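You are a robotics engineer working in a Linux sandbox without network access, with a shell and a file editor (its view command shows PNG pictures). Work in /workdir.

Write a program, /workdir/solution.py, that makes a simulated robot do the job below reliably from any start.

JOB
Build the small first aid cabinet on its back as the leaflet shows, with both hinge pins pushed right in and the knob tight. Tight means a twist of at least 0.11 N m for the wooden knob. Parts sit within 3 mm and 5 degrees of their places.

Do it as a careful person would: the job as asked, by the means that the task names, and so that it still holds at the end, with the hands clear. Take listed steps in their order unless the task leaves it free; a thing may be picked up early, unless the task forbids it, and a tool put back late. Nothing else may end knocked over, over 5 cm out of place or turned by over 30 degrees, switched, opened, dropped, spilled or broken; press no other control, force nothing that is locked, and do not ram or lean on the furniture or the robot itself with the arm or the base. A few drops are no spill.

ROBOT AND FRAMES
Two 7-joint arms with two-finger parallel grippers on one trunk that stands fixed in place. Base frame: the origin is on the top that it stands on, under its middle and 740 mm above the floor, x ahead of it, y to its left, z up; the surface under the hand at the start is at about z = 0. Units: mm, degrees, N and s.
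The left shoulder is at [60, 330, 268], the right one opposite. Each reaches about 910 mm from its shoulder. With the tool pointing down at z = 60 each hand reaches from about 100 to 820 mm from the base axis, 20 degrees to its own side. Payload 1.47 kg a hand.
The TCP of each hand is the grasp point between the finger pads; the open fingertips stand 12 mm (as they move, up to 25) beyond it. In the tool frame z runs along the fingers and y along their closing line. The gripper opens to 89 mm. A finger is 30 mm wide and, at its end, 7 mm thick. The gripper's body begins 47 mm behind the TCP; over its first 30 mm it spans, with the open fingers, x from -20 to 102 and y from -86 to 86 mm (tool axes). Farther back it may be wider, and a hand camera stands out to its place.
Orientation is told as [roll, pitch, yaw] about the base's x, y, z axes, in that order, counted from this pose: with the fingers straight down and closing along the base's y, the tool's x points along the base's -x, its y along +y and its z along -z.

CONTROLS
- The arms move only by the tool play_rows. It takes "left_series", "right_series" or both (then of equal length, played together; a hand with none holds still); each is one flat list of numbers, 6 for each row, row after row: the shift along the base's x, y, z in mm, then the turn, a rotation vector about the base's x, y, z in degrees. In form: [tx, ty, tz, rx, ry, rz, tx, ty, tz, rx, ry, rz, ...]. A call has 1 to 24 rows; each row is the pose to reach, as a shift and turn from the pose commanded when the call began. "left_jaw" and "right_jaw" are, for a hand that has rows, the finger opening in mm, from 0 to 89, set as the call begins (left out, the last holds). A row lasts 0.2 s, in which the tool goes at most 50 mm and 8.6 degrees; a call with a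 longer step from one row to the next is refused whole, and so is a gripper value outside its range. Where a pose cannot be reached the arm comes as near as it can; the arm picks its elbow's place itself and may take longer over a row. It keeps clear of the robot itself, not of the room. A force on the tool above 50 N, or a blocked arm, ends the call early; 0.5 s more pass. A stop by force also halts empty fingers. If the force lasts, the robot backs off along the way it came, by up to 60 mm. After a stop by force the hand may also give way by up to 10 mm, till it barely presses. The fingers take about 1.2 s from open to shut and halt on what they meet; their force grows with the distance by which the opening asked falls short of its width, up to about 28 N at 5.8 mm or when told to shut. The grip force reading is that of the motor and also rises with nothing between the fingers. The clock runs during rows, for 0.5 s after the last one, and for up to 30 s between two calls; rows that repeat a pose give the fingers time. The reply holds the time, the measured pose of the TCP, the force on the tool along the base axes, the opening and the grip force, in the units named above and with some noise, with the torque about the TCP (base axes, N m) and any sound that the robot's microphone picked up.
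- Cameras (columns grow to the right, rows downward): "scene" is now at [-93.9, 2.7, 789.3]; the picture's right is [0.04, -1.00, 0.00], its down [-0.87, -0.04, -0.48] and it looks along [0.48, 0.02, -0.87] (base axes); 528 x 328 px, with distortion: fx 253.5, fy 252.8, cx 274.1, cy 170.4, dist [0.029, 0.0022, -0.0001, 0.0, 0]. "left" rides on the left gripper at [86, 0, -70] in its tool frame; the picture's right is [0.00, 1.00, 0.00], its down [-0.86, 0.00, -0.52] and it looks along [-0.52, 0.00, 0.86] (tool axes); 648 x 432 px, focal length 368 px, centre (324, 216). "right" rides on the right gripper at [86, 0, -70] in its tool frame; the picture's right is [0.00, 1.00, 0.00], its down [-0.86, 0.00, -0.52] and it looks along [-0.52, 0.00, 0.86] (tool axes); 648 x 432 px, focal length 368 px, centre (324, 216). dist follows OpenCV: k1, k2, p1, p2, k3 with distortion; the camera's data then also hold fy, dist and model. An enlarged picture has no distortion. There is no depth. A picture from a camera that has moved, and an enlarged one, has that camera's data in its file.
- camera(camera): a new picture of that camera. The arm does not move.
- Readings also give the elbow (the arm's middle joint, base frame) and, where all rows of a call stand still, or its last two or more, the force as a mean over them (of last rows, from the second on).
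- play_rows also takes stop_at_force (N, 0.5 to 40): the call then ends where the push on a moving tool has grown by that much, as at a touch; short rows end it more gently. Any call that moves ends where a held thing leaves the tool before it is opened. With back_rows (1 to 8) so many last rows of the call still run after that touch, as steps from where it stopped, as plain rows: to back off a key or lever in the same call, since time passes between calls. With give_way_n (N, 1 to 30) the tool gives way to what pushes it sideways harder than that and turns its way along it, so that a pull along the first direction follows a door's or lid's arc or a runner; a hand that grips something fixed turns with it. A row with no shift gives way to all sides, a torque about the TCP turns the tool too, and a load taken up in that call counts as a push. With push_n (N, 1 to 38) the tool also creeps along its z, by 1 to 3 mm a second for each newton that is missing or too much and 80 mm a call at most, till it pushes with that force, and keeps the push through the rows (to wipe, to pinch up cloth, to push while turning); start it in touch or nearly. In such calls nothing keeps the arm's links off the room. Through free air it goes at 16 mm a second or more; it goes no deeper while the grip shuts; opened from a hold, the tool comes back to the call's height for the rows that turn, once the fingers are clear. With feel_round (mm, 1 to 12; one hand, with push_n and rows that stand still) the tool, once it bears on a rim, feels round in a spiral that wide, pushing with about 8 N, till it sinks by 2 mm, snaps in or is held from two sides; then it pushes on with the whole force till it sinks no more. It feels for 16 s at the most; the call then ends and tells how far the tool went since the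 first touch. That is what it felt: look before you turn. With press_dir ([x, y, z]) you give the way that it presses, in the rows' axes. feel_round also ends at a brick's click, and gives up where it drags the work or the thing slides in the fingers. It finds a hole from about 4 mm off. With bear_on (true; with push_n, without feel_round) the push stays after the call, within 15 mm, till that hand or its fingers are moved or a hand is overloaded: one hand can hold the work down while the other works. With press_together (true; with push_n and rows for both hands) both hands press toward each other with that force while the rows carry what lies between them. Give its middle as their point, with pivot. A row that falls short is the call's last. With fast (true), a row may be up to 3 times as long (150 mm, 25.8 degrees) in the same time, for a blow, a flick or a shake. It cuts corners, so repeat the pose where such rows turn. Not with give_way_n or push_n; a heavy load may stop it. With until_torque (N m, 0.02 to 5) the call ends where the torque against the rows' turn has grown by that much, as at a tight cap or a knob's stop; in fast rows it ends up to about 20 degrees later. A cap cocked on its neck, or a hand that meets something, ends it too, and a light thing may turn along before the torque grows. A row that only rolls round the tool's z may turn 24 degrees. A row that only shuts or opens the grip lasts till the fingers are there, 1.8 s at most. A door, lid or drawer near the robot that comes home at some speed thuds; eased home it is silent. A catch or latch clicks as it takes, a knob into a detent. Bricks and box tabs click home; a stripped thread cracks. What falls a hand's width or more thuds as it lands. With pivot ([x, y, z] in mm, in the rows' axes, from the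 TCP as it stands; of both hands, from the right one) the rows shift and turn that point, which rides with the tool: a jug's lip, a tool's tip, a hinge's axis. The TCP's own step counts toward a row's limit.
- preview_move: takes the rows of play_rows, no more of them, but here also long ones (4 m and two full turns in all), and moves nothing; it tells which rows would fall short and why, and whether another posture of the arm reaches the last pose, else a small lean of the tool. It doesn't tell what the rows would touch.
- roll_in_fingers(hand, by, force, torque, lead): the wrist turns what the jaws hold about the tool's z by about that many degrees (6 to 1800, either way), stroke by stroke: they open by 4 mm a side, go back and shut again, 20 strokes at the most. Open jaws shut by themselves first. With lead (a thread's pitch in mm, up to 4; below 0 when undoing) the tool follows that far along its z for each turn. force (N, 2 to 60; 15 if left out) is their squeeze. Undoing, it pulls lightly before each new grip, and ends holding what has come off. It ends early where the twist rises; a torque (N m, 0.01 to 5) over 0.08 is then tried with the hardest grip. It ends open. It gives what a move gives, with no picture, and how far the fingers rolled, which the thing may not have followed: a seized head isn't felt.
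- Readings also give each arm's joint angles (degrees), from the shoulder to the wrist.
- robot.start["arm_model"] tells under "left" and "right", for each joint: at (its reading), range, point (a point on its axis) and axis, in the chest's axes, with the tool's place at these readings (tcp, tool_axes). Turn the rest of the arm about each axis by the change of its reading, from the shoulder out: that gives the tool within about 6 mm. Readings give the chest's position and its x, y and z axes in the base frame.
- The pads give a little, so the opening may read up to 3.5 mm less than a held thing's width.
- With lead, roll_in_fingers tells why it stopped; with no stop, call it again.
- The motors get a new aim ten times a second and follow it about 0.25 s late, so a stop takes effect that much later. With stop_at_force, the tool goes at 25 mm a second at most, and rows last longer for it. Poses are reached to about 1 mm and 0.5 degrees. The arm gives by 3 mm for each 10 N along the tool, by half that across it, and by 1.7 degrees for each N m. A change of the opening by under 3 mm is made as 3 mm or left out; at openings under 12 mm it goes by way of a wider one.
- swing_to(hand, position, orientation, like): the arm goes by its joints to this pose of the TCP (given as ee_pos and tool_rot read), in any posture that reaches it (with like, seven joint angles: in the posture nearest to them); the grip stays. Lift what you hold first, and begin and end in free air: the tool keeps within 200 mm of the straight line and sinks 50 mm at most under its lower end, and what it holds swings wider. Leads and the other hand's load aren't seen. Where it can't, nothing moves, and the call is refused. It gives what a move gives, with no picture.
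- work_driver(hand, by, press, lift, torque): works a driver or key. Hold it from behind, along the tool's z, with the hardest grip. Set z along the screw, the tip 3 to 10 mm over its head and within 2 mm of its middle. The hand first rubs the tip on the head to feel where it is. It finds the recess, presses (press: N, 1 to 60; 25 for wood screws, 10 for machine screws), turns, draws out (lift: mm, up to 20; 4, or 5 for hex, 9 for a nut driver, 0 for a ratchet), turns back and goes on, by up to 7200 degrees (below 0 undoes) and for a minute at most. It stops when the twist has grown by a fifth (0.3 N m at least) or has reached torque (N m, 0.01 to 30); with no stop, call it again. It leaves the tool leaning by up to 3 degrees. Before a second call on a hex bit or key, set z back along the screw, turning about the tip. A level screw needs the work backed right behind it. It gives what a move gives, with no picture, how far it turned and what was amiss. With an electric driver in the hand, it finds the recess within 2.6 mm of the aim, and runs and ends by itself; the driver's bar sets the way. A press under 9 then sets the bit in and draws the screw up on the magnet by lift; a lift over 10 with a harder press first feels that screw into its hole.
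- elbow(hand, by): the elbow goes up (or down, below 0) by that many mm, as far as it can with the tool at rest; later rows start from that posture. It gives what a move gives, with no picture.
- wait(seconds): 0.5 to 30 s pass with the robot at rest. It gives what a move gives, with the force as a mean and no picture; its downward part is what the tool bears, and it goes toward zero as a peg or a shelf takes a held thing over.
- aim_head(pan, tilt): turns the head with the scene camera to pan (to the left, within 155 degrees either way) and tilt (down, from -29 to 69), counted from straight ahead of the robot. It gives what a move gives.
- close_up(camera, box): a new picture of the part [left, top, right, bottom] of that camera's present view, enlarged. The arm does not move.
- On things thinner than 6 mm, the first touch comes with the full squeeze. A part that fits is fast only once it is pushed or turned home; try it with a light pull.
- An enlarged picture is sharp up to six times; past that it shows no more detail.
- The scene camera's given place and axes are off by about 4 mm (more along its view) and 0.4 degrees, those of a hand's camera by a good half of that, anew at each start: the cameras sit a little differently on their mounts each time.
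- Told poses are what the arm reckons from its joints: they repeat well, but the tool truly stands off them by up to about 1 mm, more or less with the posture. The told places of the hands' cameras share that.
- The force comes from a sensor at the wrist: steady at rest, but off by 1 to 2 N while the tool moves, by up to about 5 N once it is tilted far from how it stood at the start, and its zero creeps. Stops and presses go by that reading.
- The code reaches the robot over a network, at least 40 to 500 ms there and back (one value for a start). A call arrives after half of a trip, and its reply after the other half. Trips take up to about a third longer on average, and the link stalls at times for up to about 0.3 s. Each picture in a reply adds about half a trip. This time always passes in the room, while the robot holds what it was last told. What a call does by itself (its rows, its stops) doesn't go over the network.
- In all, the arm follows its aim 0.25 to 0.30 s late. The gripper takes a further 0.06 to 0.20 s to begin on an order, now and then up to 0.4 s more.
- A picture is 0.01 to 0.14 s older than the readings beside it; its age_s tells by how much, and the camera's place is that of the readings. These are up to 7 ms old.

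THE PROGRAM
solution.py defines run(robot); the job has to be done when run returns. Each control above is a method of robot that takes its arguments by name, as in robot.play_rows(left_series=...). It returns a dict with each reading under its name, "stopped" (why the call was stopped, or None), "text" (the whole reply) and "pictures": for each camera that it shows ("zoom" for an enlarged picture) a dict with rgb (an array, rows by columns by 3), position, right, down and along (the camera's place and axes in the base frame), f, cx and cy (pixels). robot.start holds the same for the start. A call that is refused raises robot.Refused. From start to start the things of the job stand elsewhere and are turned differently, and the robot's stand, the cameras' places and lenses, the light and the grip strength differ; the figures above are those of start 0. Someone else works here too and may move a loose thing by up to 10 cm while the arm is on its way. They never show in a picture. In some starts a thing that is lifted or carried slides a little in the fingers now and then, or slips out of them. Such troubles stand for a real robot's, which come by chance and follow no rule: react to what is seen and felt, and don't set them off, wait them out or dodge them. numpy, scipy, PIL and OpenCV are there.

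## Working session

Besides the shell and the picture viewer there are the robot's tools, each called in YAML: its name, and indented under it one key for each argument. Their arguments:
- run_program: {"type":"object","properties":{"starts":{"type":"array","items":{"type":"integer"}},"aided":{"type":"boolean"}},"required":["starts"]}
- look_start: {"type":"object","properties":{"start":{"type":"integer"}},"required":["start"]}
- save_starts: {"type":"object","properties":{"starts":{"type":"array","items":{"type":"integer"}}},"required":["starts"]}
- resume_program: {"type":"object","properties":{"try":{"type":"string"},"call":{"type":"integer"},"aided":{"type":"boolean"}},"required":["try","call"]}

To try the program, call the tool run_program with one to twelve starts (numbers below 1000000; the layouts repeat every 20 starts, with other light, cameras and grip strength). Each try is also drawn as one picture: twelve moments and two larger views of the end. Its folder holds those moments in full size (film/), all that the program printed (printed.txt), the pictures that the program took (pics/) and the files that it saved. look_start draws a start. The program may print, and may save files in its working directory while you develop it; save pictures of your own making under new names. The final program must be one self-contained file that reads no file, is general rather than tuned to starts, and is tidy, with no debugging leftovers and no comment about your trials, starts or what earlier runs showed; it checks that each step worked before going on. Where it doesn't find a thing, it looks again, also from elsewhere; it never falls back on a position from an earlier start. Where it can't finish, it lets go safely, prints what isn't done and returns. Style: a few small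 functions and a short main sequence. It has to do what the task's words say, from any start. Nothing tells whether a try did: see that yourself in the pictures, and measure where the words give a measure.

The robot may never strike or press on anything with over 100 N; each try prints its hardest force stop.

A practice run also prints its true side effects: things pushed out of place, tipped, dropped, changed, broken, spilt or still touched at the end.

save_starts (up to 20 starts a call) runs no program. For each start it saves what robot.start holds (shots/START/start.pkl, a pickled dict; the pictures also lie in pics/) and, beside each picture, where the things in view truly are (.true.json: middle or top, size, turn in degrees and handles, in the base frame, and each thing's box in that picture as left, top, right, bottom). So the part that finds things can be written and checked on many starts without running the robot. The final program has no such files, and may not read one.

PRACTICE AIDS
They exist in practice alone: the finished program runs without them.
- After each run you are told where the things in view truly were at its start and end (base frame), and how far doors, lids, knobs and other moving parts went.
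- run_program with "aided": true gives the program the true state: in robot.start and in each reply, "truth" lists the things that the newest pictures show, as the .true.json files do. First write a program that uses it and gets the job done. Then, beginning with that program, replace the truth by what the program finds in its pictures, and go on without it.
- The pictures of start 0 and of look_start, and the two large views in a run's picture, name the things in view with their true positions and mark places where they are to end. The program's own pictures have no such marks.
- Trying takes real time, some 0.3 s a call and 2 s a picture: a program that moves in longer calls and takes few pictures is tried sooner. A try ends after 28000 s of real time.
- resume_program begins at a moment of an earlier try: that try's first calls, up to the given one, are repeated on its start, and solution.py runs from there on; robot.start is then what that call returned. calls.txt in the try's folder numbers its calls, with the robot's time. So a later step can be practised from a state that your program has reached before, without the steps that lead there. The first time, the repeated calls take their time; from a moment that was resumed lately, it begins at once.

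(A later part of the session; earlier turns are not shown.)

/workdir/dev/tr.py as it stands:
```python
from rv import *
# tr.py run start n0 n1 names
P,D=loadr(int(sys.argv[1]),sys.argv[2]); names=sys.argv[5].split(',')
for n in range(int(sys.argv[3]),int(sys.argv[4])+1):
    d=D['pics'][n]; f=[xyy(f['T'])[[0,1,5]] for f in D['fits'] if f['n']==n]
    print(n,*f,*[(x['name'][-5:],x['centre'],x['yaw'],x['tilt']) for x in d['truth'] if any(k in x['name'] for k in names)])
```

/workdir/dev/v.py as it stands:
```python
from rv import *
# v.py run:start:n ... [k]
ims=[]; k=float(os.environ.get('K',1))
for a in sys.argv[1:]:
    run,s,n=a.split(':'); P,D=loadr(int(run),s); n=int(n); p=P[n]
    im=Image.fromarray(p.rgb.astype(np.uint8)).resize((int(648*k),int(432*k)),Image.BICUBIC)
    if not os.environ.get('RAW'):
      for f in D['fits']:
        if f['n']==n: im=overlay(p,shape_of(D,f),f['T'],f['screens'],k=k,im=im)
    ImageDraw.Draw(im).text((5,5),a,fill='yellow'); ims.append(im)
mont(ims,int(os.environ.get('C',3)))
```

View /workdir/pics/a.png

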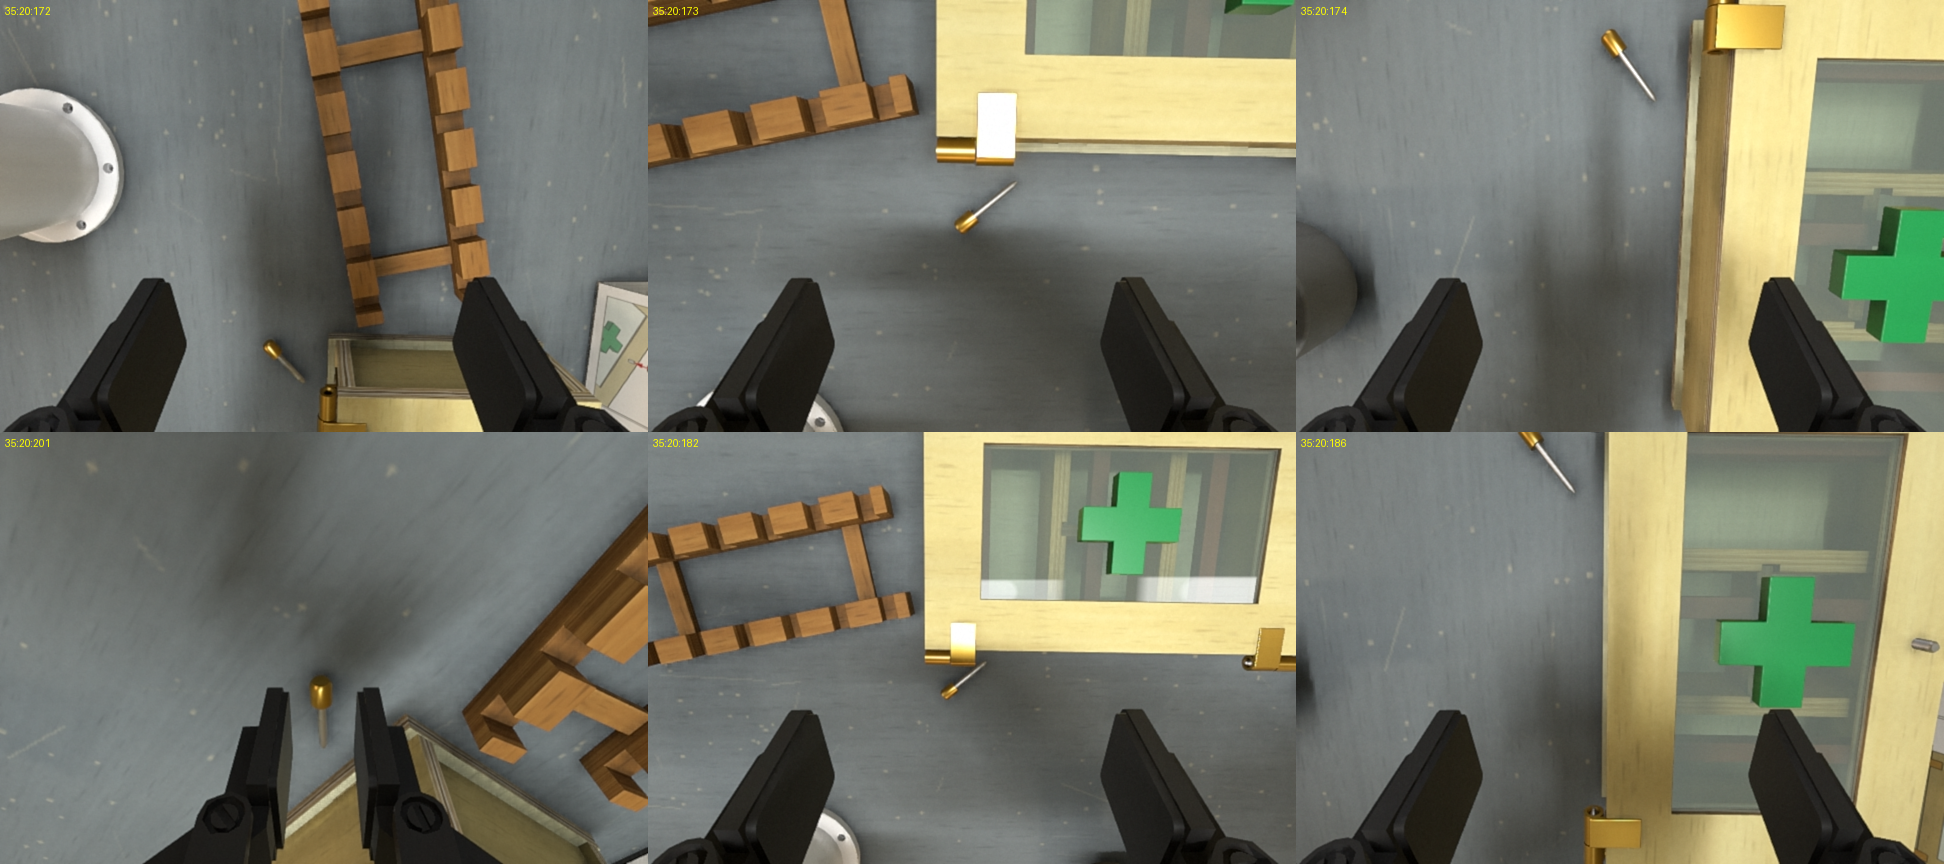

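run_program:
  starts: [16,20,31,29,25,27,28,30,32,33]
  aided: true

```text
start 16: the program ran to its end; ended at 1550 s after 758 calls; force stops 0; side effects: none; picture: runs/040_start16/film.png
truly, at the start (base frame, mm): cabinet back panel middle [392.0, 34.0, 6.0], turned -96.0 degrees; hinge side middle [334.0, 290.0, 47.0], turned -174.0 degrees; plain side middle [339.0, 240.0, 41.0], turned -174.0 degrees; end board middle [317.0, 459.0, 46.0], turned -84.0 degrees; grooved shelf middle [326.0, 371.0, 42.0], turned -84.0 degrees; end board middle [321.0, 415.0, 46.0], turned -84.0 degrees; grooved shelf middle [330.0, 327.0, 42.0], turned -84.0 degrees; divider middle [323.0, -438.0, 30.0], turned 0.0 degrees; guard rail middle [132.0, 8.0, 6.0], turned -15.0 degrees; guard rail middle [193.0, -103.0, 6.0], turned 5.0 degrees; guard rail middle [240.0, 72.0, 6.0], turned 4.0 degrees; glazed cabinet door middle [373.0, -250.0, 30.0], turned 180.0 degrees; hinge pin middle [228.0, -438.0, 13.0], turned -90.0 degrees; wooden knob middle [432.0, -385.0, 15.0], turned -77.0 degrees; board stand middle [328.0, 349.0, 15.0], turned -84.0 degrees; leaflet middle [629.0, 20.0, 133.0], turned -90.0 degrees
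truly, at the end (base frame, mm): cabinet back panel middle [393.0, 35.0, 6.0], turned -96.0 degrees; hinge side middle [302.0, 43.0, 45.0], turned -96.0 degrees; plain side middle [476.0, 27.0, 40.0], turned 84.0 degrees; end board middle [380.0, -91.0, 45.0], turned -96.0 degrees; grooved shelf middle [389.0, -7.0, 41.0], turned 84.0 degrees; end board middle [405.0, 160.0, 45.0], turned -96.0 degrees; grooved shelf middle [397.0, 76.0, 41.0], turned -96.0 degrees; divider middle [393.0, 34.0, 37.0], turned 84.0 degrees; guard rail middle [403.0, 134.0, 72.0], turned 85.0 degrees; guard rail middle [395.0, 51.0, 72.0], turned -95.0 degrees; guard rail middle [386.0, -33.0, 72.0], turned 85.0 degrees; glazed cabinet door middle [384.0, 35.0, 90.0], turned -95.0 degrees; wooden knob middle [461.0, 28.0, 105.0], turned -164.0 degrees; red knob middle [305.0, 565.0, 16.0], turned -90.0 degrees; pin block middle [267.0, -438.0, 8.0], turned -90.0 degrees; short glazing bead middle [415.0, 560.0, 9.0], turned -90.0 degrees
end 1549.6 144 pics

start 20: the program ran to its end; ended at 2039 s after 1254 calls; force stops 0; side effects: none; picture: runs/040_start20/film.png
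truly, at the start (base frame, mm): cabinet back panel middle [387.0, 39.0, 6.0], turned -91.0 degrees; hinge side middle [363.0, 278.0, 47.0], turned -169.0 degrees; plain side middle [372.0, 228.0, 41.0], turned -169.0 degrees; end board middle [331.0, 444.0, 46.0], turned -79.0 degrees; grooved shelf middle [348.0, 358.0, 42.0], turned -79.0 degrees; end board middle [339.0, 401.0, 46.0], turned -79.0 degrees; grooved shelf middle [356.0, 314.0, 42.0], turned -79.0 degrees; divider middle [341.0, -396.0, 30.0], turned 6.0 degrees; guard rail middle [178.0, 117.0, 6.0], turned -2.0 degrees; guard rail middle [135.0, -24.0, 6.0], turned -3.0 degrees; guard rail middle [265.0, 73.0, 6.0], turned -1.0 degrees; glazed cabinet door middle [360.0, -238.0, 30.0], turned 180.0 degrees; hinge pin middle [202.0, -409.0, 13.0], turned -84.0 degrees; hinge pin middle [247.0, -405.0, 13.0], turned -84.0 degrees; wooden knob middle [587.0, -291.0, 15.0], turned -122.0 degrees; leaflet middle [629.0, 20.0, 133.0], turned -90.0 degrees
truly, at the end (base frame, mm): cabinet back panel middle [383.0, 42.0, 6.0], turned -92.0 degrees; hinge side middle [291.0, 45.0, 45.0], turned -92.0 degrees; plain side middle [466.0, 40.0, 40.0], turned 88.0 degrees; grooved shelf middle [382.0, 0.0, 41.0], turned 88.0 degrees; grooved shelf middle [385.0, 84.0, 41.0], turned -92.0 degrees; divider middle [383.0, 42.0, 37.0], turned 88.0 degrees; guard rail middle [382.0, 58.0, 72.0], turned 89.0 degrees; guard rail middle [384.0, 142.0, 72.0], turned -92.0 degrees; guard rail middle [380.0, -26.0, 72.0], turned 88.0 degrees; glazed cabinet door middle [374.0, 42.0, 90.0], turned -92.0 degrees; hinge pin middle [283.0, 212.0, 5.0], turned -90.0 degrees; wooden knob middle [587.0, -291.0, 15.0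], turned -122.0 degrees; red knob middle [305.0, 565.0, 16.0], turned -90.0 degrees; pin block middle [287.0, -401.0, 8.0], turned -85.0 degrees; short glazing bead middle [415.0, 560.0, 9.0], turned -90.0 degrees; short glazing bead middle [415.0, 605.0, 9.0], turned -90.0 degrees
864 TROUBLE no hand can bring the rail from where it lies
936 TROUBLE no hand can bring the rail from where it lies
1433 TROUBLE the pin does not go in
1630 TROUBLE the hinge pin is not in its place
1789 TROUBLE the hinge pin is not in its place
1860 TROUBLE no hand can bring the hinge pin from where it lies
1902 TROUBLE no hand can bring the hinge pin from where it lies
1934 TROUBLE no hand can bring the hinge pin from where it lies
1995 TROUBLE no hand can bring the hinge pin from where it lies
2038 TROUBLE no hand can bring the hinge pin from where it lies
2038 TROUBLE no hand can bring the hinge pin from where it lies
Stopped: no hand can bring the hinge pin from where it lies. Not done: hinge pin, knob.
end 2037.5 224 pics

start 31: the program ran to its end; ended at 2077 s after 1235 calls; force stops 0; side effects: none; picture: runs/040_start31/film.png
truly, at the start (base frame, mm): cabinet back panel middle [386.0, -49.0, 6.0], turned -95.0 degrees; hinge side middle [337.0, 201.0, 47.0], turned -167.0 degrees; plain side middle [348.0, 152.0, 41.0], turned -167.0 degrees; end board middle [300.0, 367.0, 46.0], turned -77.0 degrees; grooved shelf middle [319.0, 281.0, 42.0], turned -77.0 degrees; end board middle [310.0, 324.0, 46.0], turned -77.0 degrees; grooved shelf middle [329.0, 238.0, 42.0], turned -77.0 degrees; divider middle [241.0, -483.0, 30.0], turned 12.0 degrees; guard rail middle [191.0, 9.0, 6.0], turned 19.0 degrees; guard rail middle [162.0, -207.0,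 6.0], turned -18.0 degrees; guard rail middle [250.0, -52.0, 6.0], turned 1.0 degrees; glazed cabinet door middle [366.0, -327.0, 30.0], turned 178.0 degrees; wooden knob middle [365.0, -497.0, 15.0], turned -84.0 degrees; board stand middle [324.0, 259.0, 15.0], turned -77.0 degrees; leaflet middle [629.0, -80.0, 133.0], turned -90.0 degrees; door rest middle [366.0, -334.0, 9.0], turned -2.0 degrees
truly, at the end (base frame, mm): cabinet back panel middle [386.0, -48.0, 6.0], turned -95.0 degrees; hinge side middle [296.0, -41.0, 46.0], turned -95.0 degrees; plain side middle [469.0, -55.0, 40.0], turned 85.0 degrees; end board middle [376.0, -173.0, 45.0], turned -95.0 degrees; grooved shelf middle [383.0, -90.0, 41.0], turned 85.0 degrees; end board middle [396.0, 78.0, 45.0], turned -95.0 degrees; grooved shelf middle [390.0, -6.0, 41.0], turned -95.0 degrees; divider middle [386.0, -48.0, 37.0], turned 85.0 degrees; guard rail middle [387.0, -32.0, 72.0], turned 85.0 degrees; guard rail middle [394.0, 51.0, 72.0], turned -95.0 degrees; guard rail middle [380.0, -116.0, 72.0], turned 85.0 degrees; glazed cabinet door middle [378.0, -47.0, 90.0], turned -94.0 degrees; hinge pin middle [299.0, 87.0, 84.0], turned 85.0 degrees; wooden knob middle [445.0, -543.0, 13.0], turned -77.0 degrees; red knob middle [305.0, 465.0, 16.0], turned -90.0 degrees; long glazing bead middle [380.0, 550.0, 9.0], turned 0.0 degrees
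926 TROUBLE no hand can bring the rail from where it lies
1007 TROUBLE no hand can bring the rail from where it lies
1522 TROUBLE the fingers missed the knob
1585 TROUBLE the fingers missed the knob
1686 TROUBLE the knob is not where it was seen
1790 TROUBLE the fingers missed the knob
1851 TROUBLE the fingers missed the knob
1917 TROUBLE the knob is not where it was seen
2001 TROUBLE the fingers missed the knob
2069 TROUBLE the fingers missed the knob
2069 TROUBLE the fingers missed the knob
Stopped: the fingers missed the knob. Not done: knob.
end 2077.2 212 pics

start 29: the program ran to its end; ended at 1635 s after 854 calls; force stops 0; side effects: none; picture: runs/040_start29/film.png
truly, at the start (base frame, mm): cabinet back panel middle [367.0, 45.0, 6.0], turned -88.0 degrees; hinge side middle [339.0, 307.0, 47.0], turned 168.0 degrees; plain side middle [328.0, 257.0, 41.0], turned 168.0 degrees; end board middle [373.0, 472.0, 46.0], turned -102.0 degrees; grooved shelf middle [355.0, 386.0, 42.0], turned -102.0 degrees; end board middle [364.0, 429.0, 46.0], turned -102.0 degrees; grooved shelf middle [346.0, 343.0, 42.0], turned -102.0 degrees; divider middle [367.0, -418.0, 30.0], turned -13.0 degrees; guard rail middle [141.0, 31.0, 6.0], turned 10.0 degrees; guard rail middle [193.0, -109.0, 6.0], turned 2.0 degrees; guard rail middle [239.0, 28.0, 6.0], turned 4.0 degrees; glazed cabinet door middle [360.0, -238.0, 30.0], turned 180.0 degrees; hinge pin middle [231.0, -387.0, 13.0], turned -103.0 degrees; hinge pin middle [275.0, -397.0, 13.0], turned -103.0 degrees; wooden knob middle [496.0, -374.0, 15.0], turned -109.0 degrees; leaflet middle [633.0, 37.0, 133.0], turned -90.0 degrees
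truly, at the end (base frame, mm): cabinet back panel middle [367.0, 47.0, 6.0], turned -88.0 degrees; hinge side middle [276.0, 45.0, 46.0], turned -88.0 degrees; plain side middle [450.0, 50.0, 40.0], turned 92.0 degrees; end board middle [370.0, -78.0, 45.0], turned -88.0 degrees; grooved shelf middle [368.0, 5.0, 41.0], turned 92.0 degrees; end board middle [363.0, 173.0, 45.0], turned -88.0 degrees; grooved shelf middle [365.0, 90.0, 41.0], turned -88.0 degrees; divider middle [366.0, 48.0, 37.0], turned 92.0 degrees; guard rail middle [364.0, 148.0, 72.0], turned 92.0 degrees; guard rail middle [366.0, 64.0, 72.0], turned -88.0 degrees; guard rail middle [369.0, -21.0, 72.0], turned 92.0 degrees; glazed cabinet door middle [359.0, 48.0, 90.0], turned -88.0 degrees; wooden knob middle [437.0, 50.0, 105.0], turned 166.0 degrees; red knob middle [305.0, 565.0, 16.0], turned -90.0 degrees; pin block middle [314.0, -405.0, 8.0], turned -103.0 degrees; short glazing bead middle [415.0, 560.0, 9.0], turned -90.0 degrees
859 TROUBLE no hand can bring the rail from where it lies
931 TROUBLE no hand can bring the rail from where it lies
end 1635.3 147 pics

start 25: the program ran to its end; ended at 1724 s after 834 calls; force stops 0; side effects: none; picture: runs/040_start25/film.png
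truly, at the start (base frame, mm): cabinet back panel middle [384.0, -8.0, 6.0], turned -90.0 degrees; hinge side middle [356.0, 246.0, 47.0], turned 179.0 degrees; plain side middle [355.0, 195.0, 41.0], turned 179.0 degrees; end board middle [360.0, 415.0, 46.0], turned -91.0 degrees; grooved shelf middle [358.0, 327.0, 42.0], turned -91.0 degrees; end board middle [359.0, 371.0, 46.0], turned -91.0 degrees; grooved shelf middle [357.0, 283.0, 42.0], turned -91.0 degrees; divider middle [360.0, -489.0, 30.0], turned -13.0 degrees; guard rail middle [150.0, -1.0, 6.0], turned 7.0 degrees; guard rail middle [200.0, -125.0, 6.0], turned 0.0 degrees; guard rail middle [244.0, -39.0, 6.0], turned 7.0 degrees; glazed cabinet door middle [362.0, -273.0, 30.0], turned -180.0 degrees; hinge pin middle [223.0, -457.0, 13.0], turned -103.0 degrees; hinge pin middle [267.0, -468.0, 13.0], turned -103.0 degrees; wooden knob middle [503.0, -420.0, 15.0], turned -102.0 degrees; board stand middle [357.0, 305.0, 15.0], turned -91.0 degrees
truly, at the end (base frame, mm): cabinet back panel middle [382.0, -6.0, 6.0], turned -90.0 degrees; hinge side middle [293.0, -6.0, 46.0], turned -90.0 degrees; plain side middle [466.0, -5.0, 40.0], turned 90.0 degrees; end board middle [382.0, -132.0, 45.0], turned -90.0 degrees; grooved shelf middle [382.0, -48.0, 41.0], turned 90.0 degrees; end board middle [383.0, 120.0, 45.0], turned -90.0 degrees; grooved shelf middle [382.0, 37.0, 41.0], turned -90.0 degrees; divider middle [382.0, -5.0, 37.0], turned 90.0 degrees; guard rail middle [383.0, 94.0, 72.0], turned -90.0 degrees; guard rail middle [383.0, 11.0, 72.0], turned -90.0 degrees; guard rail middle [382.0, -73.0, 72.0], turned -90.0 degrees; glazed cabinet door middle [375.0, -6.0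, 90.0], turned -90.0 degrees; wooden knob middle [453.0, -6.0, 105.0], turned 178.0 degrees; red knob middle [305.0, 515.0, 16.0], turned -90.0 degrees; pin block middle [307.0, -477.0, 8.0], turned -103.0 degrees; short glazing bead middle [415.0, 510.0, 9.0], turned -90.0 degrees
1036 TROUBLE no hand can bring the rail from where it lies
end 1722.3 143 pics

start 27: the program ran to its end; ended at 1755 s after 788 calls; force stops 0; side effects: none; picture: runs/040_start27/film.png
truly, at the start (base frame, mm): cabinet back panel middle [394.0, 38.0, 6.0], turned -86.0 degrees; hinge side middle [363.0, 300.0, 47.0], turned -166.0 degrees; plain side middle [375.0, 251.0, 41.0], turned -166.0 degrees; end board middle [323.0, 464.0, 46.0], turned -76.0 degrees; grooved shelf middle [343.0, 379.0, 42.0], turned -76.0 degrees; end board middle [333.0, 421.0, 46.0], turned -76.0 degrees; grooved shelf middle [354.0, 336.0, 42.0], turned -76.0 degrees; divider middle [350.0, -406.0, 30.0], turned 3.0 degrees; guard rail middle [189.0, 129.0, 6.0], turned 5.0 degrees; guard rail middle [158.0, -84.0, 6.0], turned 17.0 degrees; guard rail middle [231.0, 46.0, 6.0], turned 5.0 degrees; glazed cabinet door middle [360.0, -238.0, 30.0], turned 180.0 degrees; hinge pin middle [210.0, -413.0, 13.0], turned -87.0 degrees; hinge pin middle [255.0, -411.0, 13.0], turned -87.0 degrees; wooden knob middle [574.0, -393.0, 15.0], turned -127.0 degrees; board stand middle [349.0, 357.0, 15.0], turned -76.0 degrees
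truly, at the end (base frame, mm): cabinet back panel middle [393.0, 38.0, 6.0], turned -86.0 degrees; hinge side middle [304.0, 32.0, 46.0], turned -86.0 degrees; plain side middle [477.0, 44.0, 40.0], turned 94.0 degrees; end board middle [402.0, -88.0, 45.0], turned -86.0 degrees; grooved shelf middle [396.0, -4.0, 41.0], turned 94.0 degrees; end board middle [386.0, 164.0, 45.0], turned -86.0 degrees; grooved shelf middle [391.0, 80.0, 41.0], turned -86.0 degrees; divider middle [393.0, 39.0, 37.0], turned 94.0 degrees; guard rail middle [393.0, 54.0, 72.0], turned 94.0 degrees; guard rail middle [387.0, 138.0, 72.0], turned -86.0 degrees; guard rail middle [399.0, -30.0, 72.0], turned 94.0 degrees; glazed cabinet door middle [386.0, 37.0, 90.0], turned -86.0 degrees; wooden knob middle [464.0, 42.0, 105.0], turned 147.0 degrees; red knob middle [305.0, 565.0, 16.0], turned -90.0 degrees; pin block middle [297.0, -409.0, 8.0], turned -87.0 degrees; short glazing bead middle [415.0, 560.0, 9.0], turned -90.0 degrees
end 1752.8 141 pics

start 28: the program ran to its end; ended at 1421 s after 758 calls; force stops 0; side effects: none; picture: runs/040_start28/film.png
truly, at the start (base frame, mm): cabinet back panel middle [372.0, 38.0, 6.0], turned -90.0 degrees; hinge side middle [354.0, 293.0, 47.0], turned -166.0 degrees; plain side middle [367.0, 243.0, 41.0], turned -166.0 degrees; end board middle [313.0, 457.0, 46.0], turned -76.0 degrees; grooved shelf middle [334.0, 371.0, 42.0], turned -76.0 degrees; end board middle [324.0, 414.0, 46.0], turned -76.0 degrees; grooved shelf middle [345.0, 329.0, 42.0], turned -76.0 degrees; divider middle [374.0, -434.0, 30.0], turned 0.0 degrees; guard rail middle [131.0, 41.0, 6.0], turned 18.0 degrees; guard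 rail middle [191.0, -95.0, 6.0], turned 6.0 degrees; guard rail middle [211.0, 90.0, 6.0], turned -7.0 degrees; glazed cabinet door middle [365.0, -249.0, 30.0], turned 177.0 degrees; hinge pin middle [234.0, -434.0, 13.0], turned -90.0 degrees; hinge pin middle [279.0, -434.0, 13.0], turned -90.0 degrees; wooden knob middle [547.0, -395.0, 15.0], turned -52.0 degrees; board stand middle [340.0, 350.0, 15.0], turned -76.0 degrees
truly, at the end (base frame, mm): cabinet back panel middle [372.0, 37.0, 6.0], turned -90.0 degrees; hinge side middle [283.0, 37.0, 46.0], turned -90.0 degrees; plain side middle [456.0, 38.0, 40.0], turned 90.0 degrees; end board middle [374.0, -89.0, 45.0], turned -90.0 degrees; grooved shelf middle [373.0, -4.0, 41.0], turned 91.0 degrees; end board middle [372.0, 164.0, 45.0], turned -90.0 degrees; grooved shelf middle [373.0, 80.0, 41.0], turned -89.0 degrees; divider middle [373.0, 38.0, 37.0], turned 90.0 degrees; guard rail middle [372.0, 137.0, 72.0], turned 91.0 degrees; guard rail middle [372.0, 54.0, 72.0], turned -89.0 degrees; guard rail middle [373.0, -31.0, 72.0], turned 91.0 degrees; glazed cabinet door middle [367.0, 37.0, 90.0], turned -90.0 degrees; wooden knob middle [444.0, 38.0, 105.0], turned -135.0 degrees; red knob middle [305.0, 565.0, 16.0], turned -90.0 degrees; pin block middle [320.0, -434.0, 8.0], turned -90.0 degrees; short glazing bead middle [415.0, 560.0, 9.0], turned -90.0 degrees
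end 1420.9 139 pics

start 30: the program ran to its end; ended at 1609 s after 770 calls; force stops 0; side effects: none; picture: runs/040_start30/film.png
truly, at the start (base frame, mm): cabinet back panel middle [385.0, 20.0, 6.0], turned -90.0 degrees; hinge side middle [365.0, 252.0, 47.0], turned 180.0 degrees; plain side middle [365.0, 201.0, 41.0], turned 180.0 degrees; end board middle [366.0, 421.0, 46.0], turned -90.0 degrees; grooved shelf middle [365.0, 333.0, 42.0], turned -90.0 degrees; end board middle [365.0, 377.0, 46.0], turned -90.0 degrees; grooved shelf middle [365.0, 289.0, 42.0], turned -90.0 degrees; divider middle [355.0, -451.0, 30.0], turned -28.0 degrees; guard rail middle [191.0, 158.0, 6.0], turned -6.0 degrees; guard rail middle [156.0, -40.0, 6.0], turned 22.0 degrees; guard rail middle [224.0, -36.0, 6.0], turned -4.0 degrees; glazed cabinet door middle [360.0, -238.0, 30.0], turned 180.0 degrees; hinge pin middle [231.0, -386.0, 13.0], turned -118.0 degrees; hinge pin middle [271.0, -407.0, 13.0], turned -118.0 degrees; wooden knob middle [577.0, -288.0, 15.0], turned -128.0 degrees; leaflet middle [622.0, 19.0, 133.0], turned -90.0 degrees
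truly, at the end (base frame, mm): cabinet back panel middle [385.0, 18.0, 6.0], turned -90.0 degrees; hinge side middle [295.0, 17.0, 46.0], turned -90.0 degrees; plain side middle [468.0, 19.0, 40.0], turned 90.0 degrees; end board middle [386.0, -108.0, 45.0], turned -90.0 degrees; grooved shelf middle [385.0, -24.0, 41.0], turned 90.0 degrees; end board middle [384.0, 144.0, 45.0], turned -90.0 degrees; grooved shelf middle [385.0, 61.0, 41.0], turned -89.0 degrees; divider middle [385.0, 18.0, 37.0], turned 90.0 degrees; guard rail middle [385.0, 34.0, 72.0], turned 91.0 degrees; guard rail middle [385.0, 118.0, 72.0], turned -89.0 degrees; guard rail middle [386.0, -50.0, 72.0], turned -89.0 degrees; glazed cabinet door middle [376.0, 18.0, 90.0], turned -90.0 degrees; wooden knob middle [454.0, 19.0, 105.0], turned 150.0 degrees; red knob middle [305.0, 565.0, 16.0], turned -90.0 degrees; pin block middle [308.0, -425.0, 8.0], turned -118.0 degrees; short glazing bead middle [415.0, 560.0, 9.0], turned -90.0 degrees
end 1607.8 143 pics

start 32: the program ran to its end; ended at 1439 s after 887 calls; force stops 0; side effects: none; picture: runs/040_start32/film.png
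truly, at the start (base frame, mm): cabinet back panel middle [387.0, 22.0, 6.0], turned -86.0 degrees; hinge side middle [336.0, 304.0, 47.0], turned 170.0 degrees; plain side middle [327.0, 254.0, 41.0], turned 170.0 degrees; end board middle [366.0, 471.0, 46.0], turned -100.0 degrees; grooved shelf middle [350.0, 384.0, 42.0], turned -100.0 degrees; end board middle [358.0, 427.0, 46.0], turned -100.0 degrees; grooved shelf middle [343.0, 341.0, 42.0], turned -100.0 degrees; divider middle [344.0, -404.0, 30.0], turned 14.0 degrees; guard rail middle [165.0, 119.0, 6.0], turned -30.0 degrees; guard rail middle [197.0, -58.0, 6.0], turned 0.0 degrees; guard rail middle [239.0, 48.0, 6.0], turned -4.0 degrees; glazed cabinet door middle [360.0, -238.0, 30.0], turned 180.0 degrees; hinge pin middle [209.0, -438.0, 13.0], turned -76.0 degrees; hinge pin middle [252.0, -427.0, 13.0], turned -76.0 degrees; wooden knob middle [443.0, -435.0, 15.0], turned -120.0 degrees; door rest middle [360.0, -245.0, 9.0], turned 0.0 degrees
truly, at the end (base frame, mm): cabinet back panel middle [387.0, 23.0, 6.0], turned -87.0 degrees; hinge side middle [297.0, 18.0, 46.0], turned -87.0 degrees; plain side middle [470.0, 29.0, 40.0], turned 93.0 degrees; end board middle [395.0, -102.0, 45.0], turned -87.0 degrees; grooved shelf middle [389.0, -19.0, 41.0], turned 93.0 degrees; end board middle [379.0, 149.0, 45.0], turned -87.0 degrees; grooved shelf middle [385.0, 66.0, 41.0], turned -87.0 degrees; divider middle [387.0, 23.0, 37.0], turned 93.0 degrees; guard rail middle [387.0, 124.0, 51.0], turned 93.0 degrees; guard rail middle [197.0, -58.0, 6.0], turned 0.0 degrees; guard rail middle [260.0, -24.0, 6.0], turned -4.0 degrees; glazed cabinet door middle [360.0, -238.0, 30.0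], turned 180.0 degrees; hinge pin middle [209.0, -438.0, 13.0], turned -76.0 degrees; hinge pin middle [252.0, -427.0, 13.0], turned -76.0 degrees; wooden knob middle [443.0, -435.0, 15.0], turned -120.0 degrees; red knob middle [305.0, 565.0, 16.0], turned -90.0 degrees
859 TROUBLE the rail is not in its place
928 TROUBLE the fingers missed the rail
1001 TROUBLE no hand can bring the rail from where it lies
1063 TROUBLE the fingers missed the rail
1136 TROUBLE the fingers missed the rail
1226 TROUBLE the fingers missed the rail
1319 TROUBLE no hand can bring the rail from where it lies
1425 TROUBLE the rail is not where it was seen
1425 TROUBLE the rail is not where it was seen
Stopped: the rail is not where it was seen. Not done: rail, rail, rail, door, hinge pin, hinge pin, knob.
end 1435.0 146 pics

start 33: the program ran to its end; ended at 1512 s after 782 calls; force stops 0; side effects: none; picture: runs/040_start33/film.png
truly, at the start (base frame, mm): cabinet back panel middle [405.0, -68.0, 6.0], turned -97.0 degrees; hinge side middle [303.0, 206.0, 47.0], turned 164.0 degrees; plain side middle [289.0, 158.0, 41.0], turned 164.0 degrees; end board middle [351.0, 369.0, 46.0], turned -106.0 degrees; grooved shelf middle [326.0, 284.0, 42.0], turned -106.0 degrees; end board middle [339.0, 327.0, 46.0], turned -106.0 degrees; grooved shelf middle [314.0, 242.0, 42.0], turned -106.0 degrees; divider middle [347.0, -571.0, 30.0], turned -35.0 degrees; guard rail middle [130.0, -51.0, 6.0], turned -18.0 degrees; guard rail middle [196.0, -195.0, 6.0], turned -2.0 degrees; guard rail middle [223.0, 0.0, 6.0], turned -13.0 degrees; glazed cabinet door middle [374.0, -338.0, 30.0], turned 179.0 degrees; hinge pin middle [269.0, -517.0, 13.0], turned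 -125.0 degrees; wooden knob middle [546.0, -500.0, 15.0], turned -105.0 degrees; leaflet middle [629.0, -80.0, 133.0], turned -90.0 degrees; door rest middle [374.0, -344.0, 9.0], turned -1.0 degrees
truly, at the end (base frame, mm): cabinet back panel middle [404.0, -67.0, 6.0], turned -97.0 degrees; hinge side middle [315.0, -56.0, 46.0], turned -97.0 degrees; plain side middle [487.0, -77.0, 40.0], turned 83.0 degrees; end board middle [389.0, -192.0, 45.0], turned -97.0 degrees; grooved shelf middle [399.0, -109.0, 41.0], turned 83.0 degrees; end board middle [420.0, 58.0, 45.0], turned -97.0 degrees; grooved shelf middle [409.0, -25.0, 41.0], turned -97.0 degrees; divider middle [404.0, -67.0, 37.0], turned 83.0 degrees; guard rail middle [418.0, 32.0, 72.0], turned -97.0 degrees; guard rail middle [407.0, -51.0, 72.0], turned -97.0 degrees; guard rail middle [397.0, -134.0, 72.0], turned -97.0 degrees; glazed cabinet door middle [397.0, -67.0, 90.0], turned -97.0 degrees; hinge pin middle [324.0, 72.0, 84.0], turned 82.0 degrees; hinge pin middle [293.0, -183.0, 84.0], turned -98.0 degrees; wooden knob middle [475.0, -76.0, 105.0], turned 167.0 degrees; red knob middle [305.0, 465.0, 16.0], turned -90.0 degrees
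end 1512.0 143 pics
```

```bash
cd /workdir/dev; W=250 ./lg 40 32 780 860 | grep -v "cand\|offset" | tail -42
```

```text
 809.9 l n=10 touch=2 goal [383.65 122.89 99. 0. -0.2 -176.91] err [0.29 0.37 4.2 0. -0.2 0.01] F [0.2 -1.1 0.4] M [0.12 0. -0.01] w 12.0 q7 35.1 STOP8 by as much as was asked; the commanded pose now lies on the row's line, as far along as the tool g
 812.4 l n=10 touch=2 goal [384.68 122.34 99. 0. -0.2 -176.91] err [0.1 0.04 3.2 -0. 0.4 0.11] F [0. -1.1 0.9] M [0.11 -0.04 -0.01] w 12.0 q7 35.7 STOP9 by as much as was asked; the commanded pose now lies on the row's line, as far along as the tool 
 814.6 l n=10 touch=2 goal [382.36 120.82 99. 0. -0.2 -176.91] err [0.07 -0.09 4.3 -0. -0.4 -0.39] F [0.2 -0.8 0.3] M [0.1 0.03 0.] w 12.0 q7 34.9 STOP8 by as much as was asked; the commanded pose now lies on the row's line, as far along as the tool 
 817.0 l n=9 touch=2 goal [383.31 121.87 99. 0. -0.2 -176.51] err [0.11 -0.04 2.9 0. 0.2 0.21] F [0.2 -1.1 0.4] M [0.12 0. -0.01] w 12.0 q7 36.2 STOP8 by as much as was asked; the commanded pose now lies on the row's line, as far along as the tool go
 819.1 l n=9 touch=2 goal [383.36 120.87 99. 0. -0.2 -176.91] err [0.18 0.06 5.8 -0. -0.1 -0.09] F [0.2 -1.1 -0.3] M [0.13 0.04 0.] w 12.0 q7 35.4 STOP7 by as much as was asked; the commanded pose now lies on the row's line, as far along as the tool 
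 821.0 l n=9 touch=2 goal [382.05 122.8 99. 0. -0.2 -177.11] err [-0.76 -0.66 5.4 0. -0.1 0.21] F [0.2 -1. 0.5] M [0.13 0.04 -0.01] w 12.0 q7 35.1 STOP6 by as much as was asked; the commanded pose now lies on the row's line, as far along as the tool 
 823.1 l n=10 touch=2 goal [382.26 122.61 99. 0. -0.2 -177.11] err [0.72 0.88 4.3 0. -0.1 0.01] F [0.4 -1.2 -0.1] M [0.1 0.03 0.03] w 12.0 q7 35.2 STOP7 by as much as was asked; the commanded pose now lies on the row's line, as far along as the tool 
 825.1 l n=9 touch=2 goal [381.85 122.79 99. 0. -0.2 -177.11] err [0.05 -0.51 6.3 -0.1 0.3 0.01] F [0. -0.8 0.3] M [0.1 0.04 -0.01] w 12.0 q7 35.5 STOP6 by as much as was asked; the commanded pose now lies on the row's line, as far along as the tool 
 827.4 l n=9 touch=2 goal [380.9 121.94 99. 0. -0.2 -176.71] err [-0.68 0.18 3.2 0.4 -0.1 -0.19] F [0.1 -1.2 0.1] M [0.13 0.02 0.] w 12.0 q7 34.9 STOP8 by as much as was asked; the commanded pose now lies on the row's line, as far along as the tool g
 829.7 l n=10 touch=2 goal [382.26 122.61 99. 0. -0.2 -177.11] err [0.4 0.49 3.9 -0.3 -0.1 0.21] F [0.2 -1.5 -0.3] M [0.04 0. 0.07] w 12.0 q7 35.7 STOP8 by as much as was asked; the commanded pose now lies on the row's line, as far along as the tool 
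 832.3 l n=10 touch=2 goal [383.64 123.09 99. 0. -0.2 -176.91] err [0.32 -0.63 2.8 0.2 0.3 -0.29] F [0.4 -0.8 0.9] M [0.11 0. 0.01] w 12.0 q7 34.8 STOP9 by as much as was asked; the commanded pose now lies on the row's line, as far along as the tool 
 834.8 l n=9 touch=2 goal [384.51 121.73 99. 0. -0.2 -177.11] err [-0.77 0.07 3. 0. -0.2 0.11] F [0.1 -1. -0.1] M [0.11 0.02 0.01] w 12.0 q7 35.0 STOP9 by as much as was asked; the commanded pose now lies on the row's line, as far along as the tool g
 836.8 l n=10 touch=2 goal [382.53 121.43 99. 0. -0.2 -176.51] err [-0.14 0.14 6. 0. 0.2 0.11] F [0.5 -0.9 0.1] M [0.11 0.07 0.] w 12.0 q7 36.1 STOP6 by as much as was asked; the commanded pose now lies on the row's line, as far along as the tool got
 836.8 PROBE left rail False 35 [0.01 -0.74 0.51]
 838.1 l n=3 touch=15 goal [382.7 121.3 114. 0. 0. -176.4] err [0.29 -0.12 0.1 0. 0. -0.] F [0.1 -1.2 -0.2] M [0.14 0.02 0.01] w 12.0 q7 36.0 
 839.3 l n=3 goal [383. 122.28 120.2 0. -0.2 -176.98] err [0.04 0.58 0.7 0. 0.2 0.08] F [0.1 -1.1 -0.2] M [0.13 0.02 0.01] w 12.0 q7 35.4 
 840.1 l n=1 {'left_jaw': 0.0} goal [383. 121.7 120.9 0. 0. -176.9] err [0.1 -0.01 -0.1 0. 0. -0.] F [0.1 -1.1 -0.4] M [0.12 0.03 0.] w 12.0 q7 35.4 
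 841.7 l n=5 goal [404.87 122.89 128.8 0. 0. -176.9] err [-0.36 -0.49 -0.4 0. 0. -0.] F [0. -1. -0.2] M [0.11 0. 0.01] w 12.0 q7 33.8 
 841.7 PIC 94 left [405.2 123.4 128.4 0. 0. -176.9]
 841.7 INHAND rail 94 [2. -0.5 -6.6] tilt 1
 841.7 FIT refit joined pic 94 moved [-0.26 0.03 -0.21 -0.08 -0.08 0.03] like 0.94 -> [387.84 22.43 13.01 -0.08 -0.08 -86.88]
 843.6 l n=5 goal [382.45 126.29 128.4 0. -0.2 -176.88] err [0.65 0.05 -0.2 0.1 -0.2 -0.02] F [0.3 -0.9 -0.2] M [0.1 0.05 0.] w 12.0 q7 34.4 
 847.2 l n=18 touch=2 goal [381.8 126.2 98. 0.1 -0.4 -176.9] err [-0.66 -0.05 6.81 -0.1 -0.1 0.] F [0.3 -0.6 0.8] M [0.11 0.09 -0.01] w 12.0 q7 34.5 STOP15 by as much as was asked; the commanded pose now lies on the row's line, as far along as the to
 849.8 l n=9 touch=2 goal [382.67 122.3 99.8 0. -0.2 -176.88] err [-0.12 0.1 1.3 -0. 0.3 -0.22] F [0.1 -1.1 0.8] M [0.1 -0.04 0.04] w 12.0 q7 35.3 STOP9 by as much as was asked; the commanded pose now lies on the row's line, as far along as the tool 
 849.8 PROBE left rail True 1 [0.19 -0.1 -0.22]
 851.2 l n=4 touch=8 goal [382.8 122.2 88.8 0. 0.1 -177.1] err [-0.39 0.32 1.8 0.1 0.4 -0.] F [-0.3 -0.6 3.3] M [0.14 -0.22 0.04] w 12.0 q7 35.8 
 852.2 l n=1 {'left_jaw': 20.0} goal [383.2 121.9 90.6 0.1 0.5 -177.1] err [1.06 0.95 -1.29 0.1 -0.4 -0.1] F [0.8 -3.7 -0.1] M [0.06 0. 0.01] w 19.5 q7 35.4 
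 854.0 l n=6 goal [382.2 120.9 149.3 0.2 0.1 -177.2] err [-0.25 -1.09 0.1 -0.1 -0.1 0.1] F [0.1 -0.8 -0.1] M [0.08 0.02 0.] w 20.0 q7 34.8 
 854.0 >> check left rail
 855.5 l n=1 {'left_jaw': 60.0} goal [382.4 122. 149.4 0.1 0. -177.1] err [0. -0. -0.1 0. 0. 0.] F [0.2 -1. 0.] M [0.1 0.04 0.01] w 60.1 q7 34.8 
 856.9 l n=4 goal [385.44 62.08 169.4 0.1 0. -177.1] err [0.14 0.17 -0.21 0. 0. 0.] F [0.1 -0.9 0.] M [0.1 0.02 0.] w 60.1 q7 41.6 
 856.9 PIC 95 left [385.3 61.9 169.2 0.1 0. -177.1]
 856.9 FIT refit joined pic 95 moved [-1.16 -0.02 -0.19 -0.07 -0.04 0.05] like 0.91 -> [387.75 23.58 13.04 -0.07 -0.04 -86.83]
 856.9 FIT check RAIL pic 95 moved [0. 0.25 -0. 0. -0. 0.05] like 0.00 -> [382.21 123.68 79.23 0. -0. 3.22]
 856.9 LIKE RAIL 95 0.32
 859.0 l n=6 goal [379.36 181.92 169.2 0.1 0. -177.1] err [0.03 -0.68 -0.09 0. 0. 0.] F [0.1 -1. 0.1] M [0.11 0.02 0.01] w 60.1 q7 27.5 
 859.0 PIC 96 left [379.3 182.6 169.1 0.1 0. -177.1]
 859.0 FIT refit joined pic 96 moved [-0.26 -0.6 0.07 -0.06 0.04 -0.] like 0.91 -> [387.14 23.81 13.3 -0.06 0.04 -86.83]
 859.0 FIT check RAIL pic 96 moved [-0. -0.74 0.12 -0. -0.01 -0.09] like 0.00 -> [381.65 122.91 79.35 -0. -0.01 3.08]
 859.0 LIKE RAIL 96 0.34
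 859.0 TROUBLE the rail is not in its place
 860.0 l n=1 goal [379.3 182.6 190. 0.1 0. -177.1] err [0.12 0.29 -0.3 -0. -0. -0.] F [0.1 -0.9 -0.1] M [0.1 0.03 0.01] w 60.1 q7 27.5 
```

```bash
cd /workdir/dev; W=200 ./lg 40 32 715 790 | grep -v "cand\|offset" | grep -v "n=9 touch=2\|n=10 touch=2" | tail -22; python3 tr.py 40 32 92 96 rail back hinge\ side plain 2>&1 | tail -6;  K=1.2 C=2 python3 v.py 40:32:92 40:32:93 40:32:94 40:32:95
```

```text
 717.3 l n=5 goal [153.81 102.56 91.49 0. 0. 60.06] err [0.19 -0.45 0.01 -0.3 -0.1 -0.26] F [0. -1. 0.] M [0.13 0. 0.01] w 60.1 q7 -59.8 
 718.7 l n=1 {'left_jaw': 22.0} goal [154.3 102.5 91.5 -0.3 -0.1 59.8] err [-0. 0. -0.1 -0. -0. 0.] F [0. -1. -0.2] M [0.13 0. 0.01] w 22.1 q7 -59.8 
 718.7 PIC 92 left [154.3 102.5 91.4 -0.3 -0.1 59.8]
 718.7 FIT straddle RAIL pic 92 moved [-1.53 1.44 -0.11 -0. 0. -0.08] like 0.94 -> [165.81 120.5 11.88 -0. 0. -120.02]
 720.1 l n=3 goal [165.8 120.49 81.38 0. -0. 59.98] err [-0.61 0.46 0.22 -0. 0.2 -0.18] F [0.2 -0.9 -0.2] M [0.1 0.03 0.01] w 22.4 q7 -63.4 
 723.1 l n=12 touch=6 goal [165.1 120.2 26.6 0. 0.2 59.8] err [0.85 -0.66 -0.6 0.1 0. -0.] F [0.3 -1. -0.2] M [0.12 0.04 0.02] w 22.1 q7 -63.5 
 723.9 l n=1 {'left_jaw': 0.0} goal [165.81 120.5 26.38 0. -0. 59.98] err [-0.27 0.08 0.52 0.1 -0.2 0.12] F [0.2 -1. -0.1] M [0.13 0.04 0.01] w 12.0 q7 -62.5 
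 728.5 l n=17 touch=15 goal [165.58 120.31 120.25 0. -0.2 60.1] err [0.05 -0.11 -0.25 0.1 -0. -0.] F [0.3 -0.9 -0.5] M [0.11 0.06 0.02] w 12.0 q7 -62.6 
 734.5 l n=23 touch=4 goal [254.66 24.14 120.23 0.01 -0.2 90.5] err [-0.34 0.26 -0.23 -0.11 -0. -0.1] F [0.1 -0.9 -0.4] M [0.11 0.01 0.01] w 12.0 q7 -35.0 
 735.8 l n=3 touch=4 goal [262.75 15.4 120.25 0. -0.2 93.27] err [0.53 0.42 -0.15 -0.1 -0. 0.13] F [0.2 -0.8 -0.6] M [0.1 0.03 0.01] w 12.0 q7 -31.8 
 741.7 l n=22 touch=4 goal [387.55 22.52 120.25 0. -0.2 93.27] err [-0.45 -0.43 0.35 -0.1 -0. 0.03] F [0. -1. -0.4] M [0.13 0.01 0.01] w 12.0 q7 -42.4 
 745.5 l n=16 touch=4 goal [387.8 22.81 120.25 0. -0.2 -176.73] err [0.2 0. 0.15 0.1 -0. 0.03] F [0.3 -0.7 -0.2] M [0.08 0.06 0.01] w 12.0 q7 46.7 
 750.4 l n=18 touch=4 goal [382.1 122.65 120.25 0. -0.2 -176.73] err [-0.31 -0.23 -0.05 -0. -0. -0.07] F [0.2 -1.1 -0.3] M [0.13 0.04 0.01] w 12.0 q7 35.6 
 750.4 >> insert left
 751.2 l n=1 {'left_jaw': 0.0} goal [382.4 122.9 120.2 0. -0.2 -176.8] err [0.02 0.3 0.1 0.1 -0. 0.] F [0.4 -1. -0.2] M [0.12 0.06 0.01] w 12.0 q7 35.6 
 752.8 l n=5 goal [404.39 123.84 128.22 0.1 -0.2 -176.8] err [-0.29 0.26 0.08 -0. -0. -0.] F [0.2 -0.9 -0.2] M [0.11 0.03 0.01] w 12.0 q7 33.9 
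 752.8 PIC 93 left [404.7 123.6 128.3 0.1 -0.2 -176.8]
 752.8 INHAND rail 93 [2.6 0.3 -5.3] tilt 0
 752.8 FIT refit joined pic 93 moved [0.65 0.25 0.12 -0.07 -0.1 -0.18] like 0.93 -> [387.82 22.17 13.34 -0.07 -0.1 -86.91]
 754.6 l n=5 goal [382.49 126.03 128.3 0. -0.2 -176.91] err [0.17 -0.38 -0.2 0.1 -0. 0.11] F [0.4 -1. -0.3] M [0.11 0.06 0.01] w 12.0 q7 35.2 
 758.4 l n=17 touch=2 goal [382.3 126.4 100.25 0.1 -0.2 -176.8] err [0.12 0.1 3.75 0. 0.1 -0.] F [0.1 -1. 0.4] M [0.11 -0.01 0.] w 12.0 q7 35.2 STOP16 by as much as was asked; the commanded pose now l
92 [ 165.81  120.5  -120.02] (' rail', [165.0, 119.0, 6.0], -30.0, 0) (' rail', [197.0, -58.0, 6.0], 0.0, 0) (' rail', [239.0, 48.0, 6.0], -4.0, 0)
93 [387.82  22.17 -86.91] (' rail', [407.0, 124.0, 108.0], 93.0, 0) (' rail', [197.0, -58.0, 6.0], 0.0, 0) (' rail', [239.0, 48.0, 6.0], -4.0, 0)
94 [387.84  22.43 -86.88] (' rail', [407.0, 123.0, 109.0], 93.0, 1) (' rail', [197.0, -58.0, 6.0], 0.0, 0) (' rail', [239.0, 48.0, 6.0], -4.0, 0)
95 [387.75  23.58 -86.83] [382.21 123.68   3.22] (' rail', [387.0, 124.0, 51.0], 93.0, 24) (' rail', [197.0, -58.0, 6.0], 0.0, 0) (' rail', [239.0, 48.0, 6.0], -4.0, 0)
96 [387.14  23.81 -86.83] [381.65 122.91   3.08] (' rail', [387.0, 124.0, 51.0], 93.0, 24) (' rail', [197.0, -58.0, 6.0], 0.0, 0) (' rail', [239.0, 48.0, 6.0], -4.0, 0)
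```

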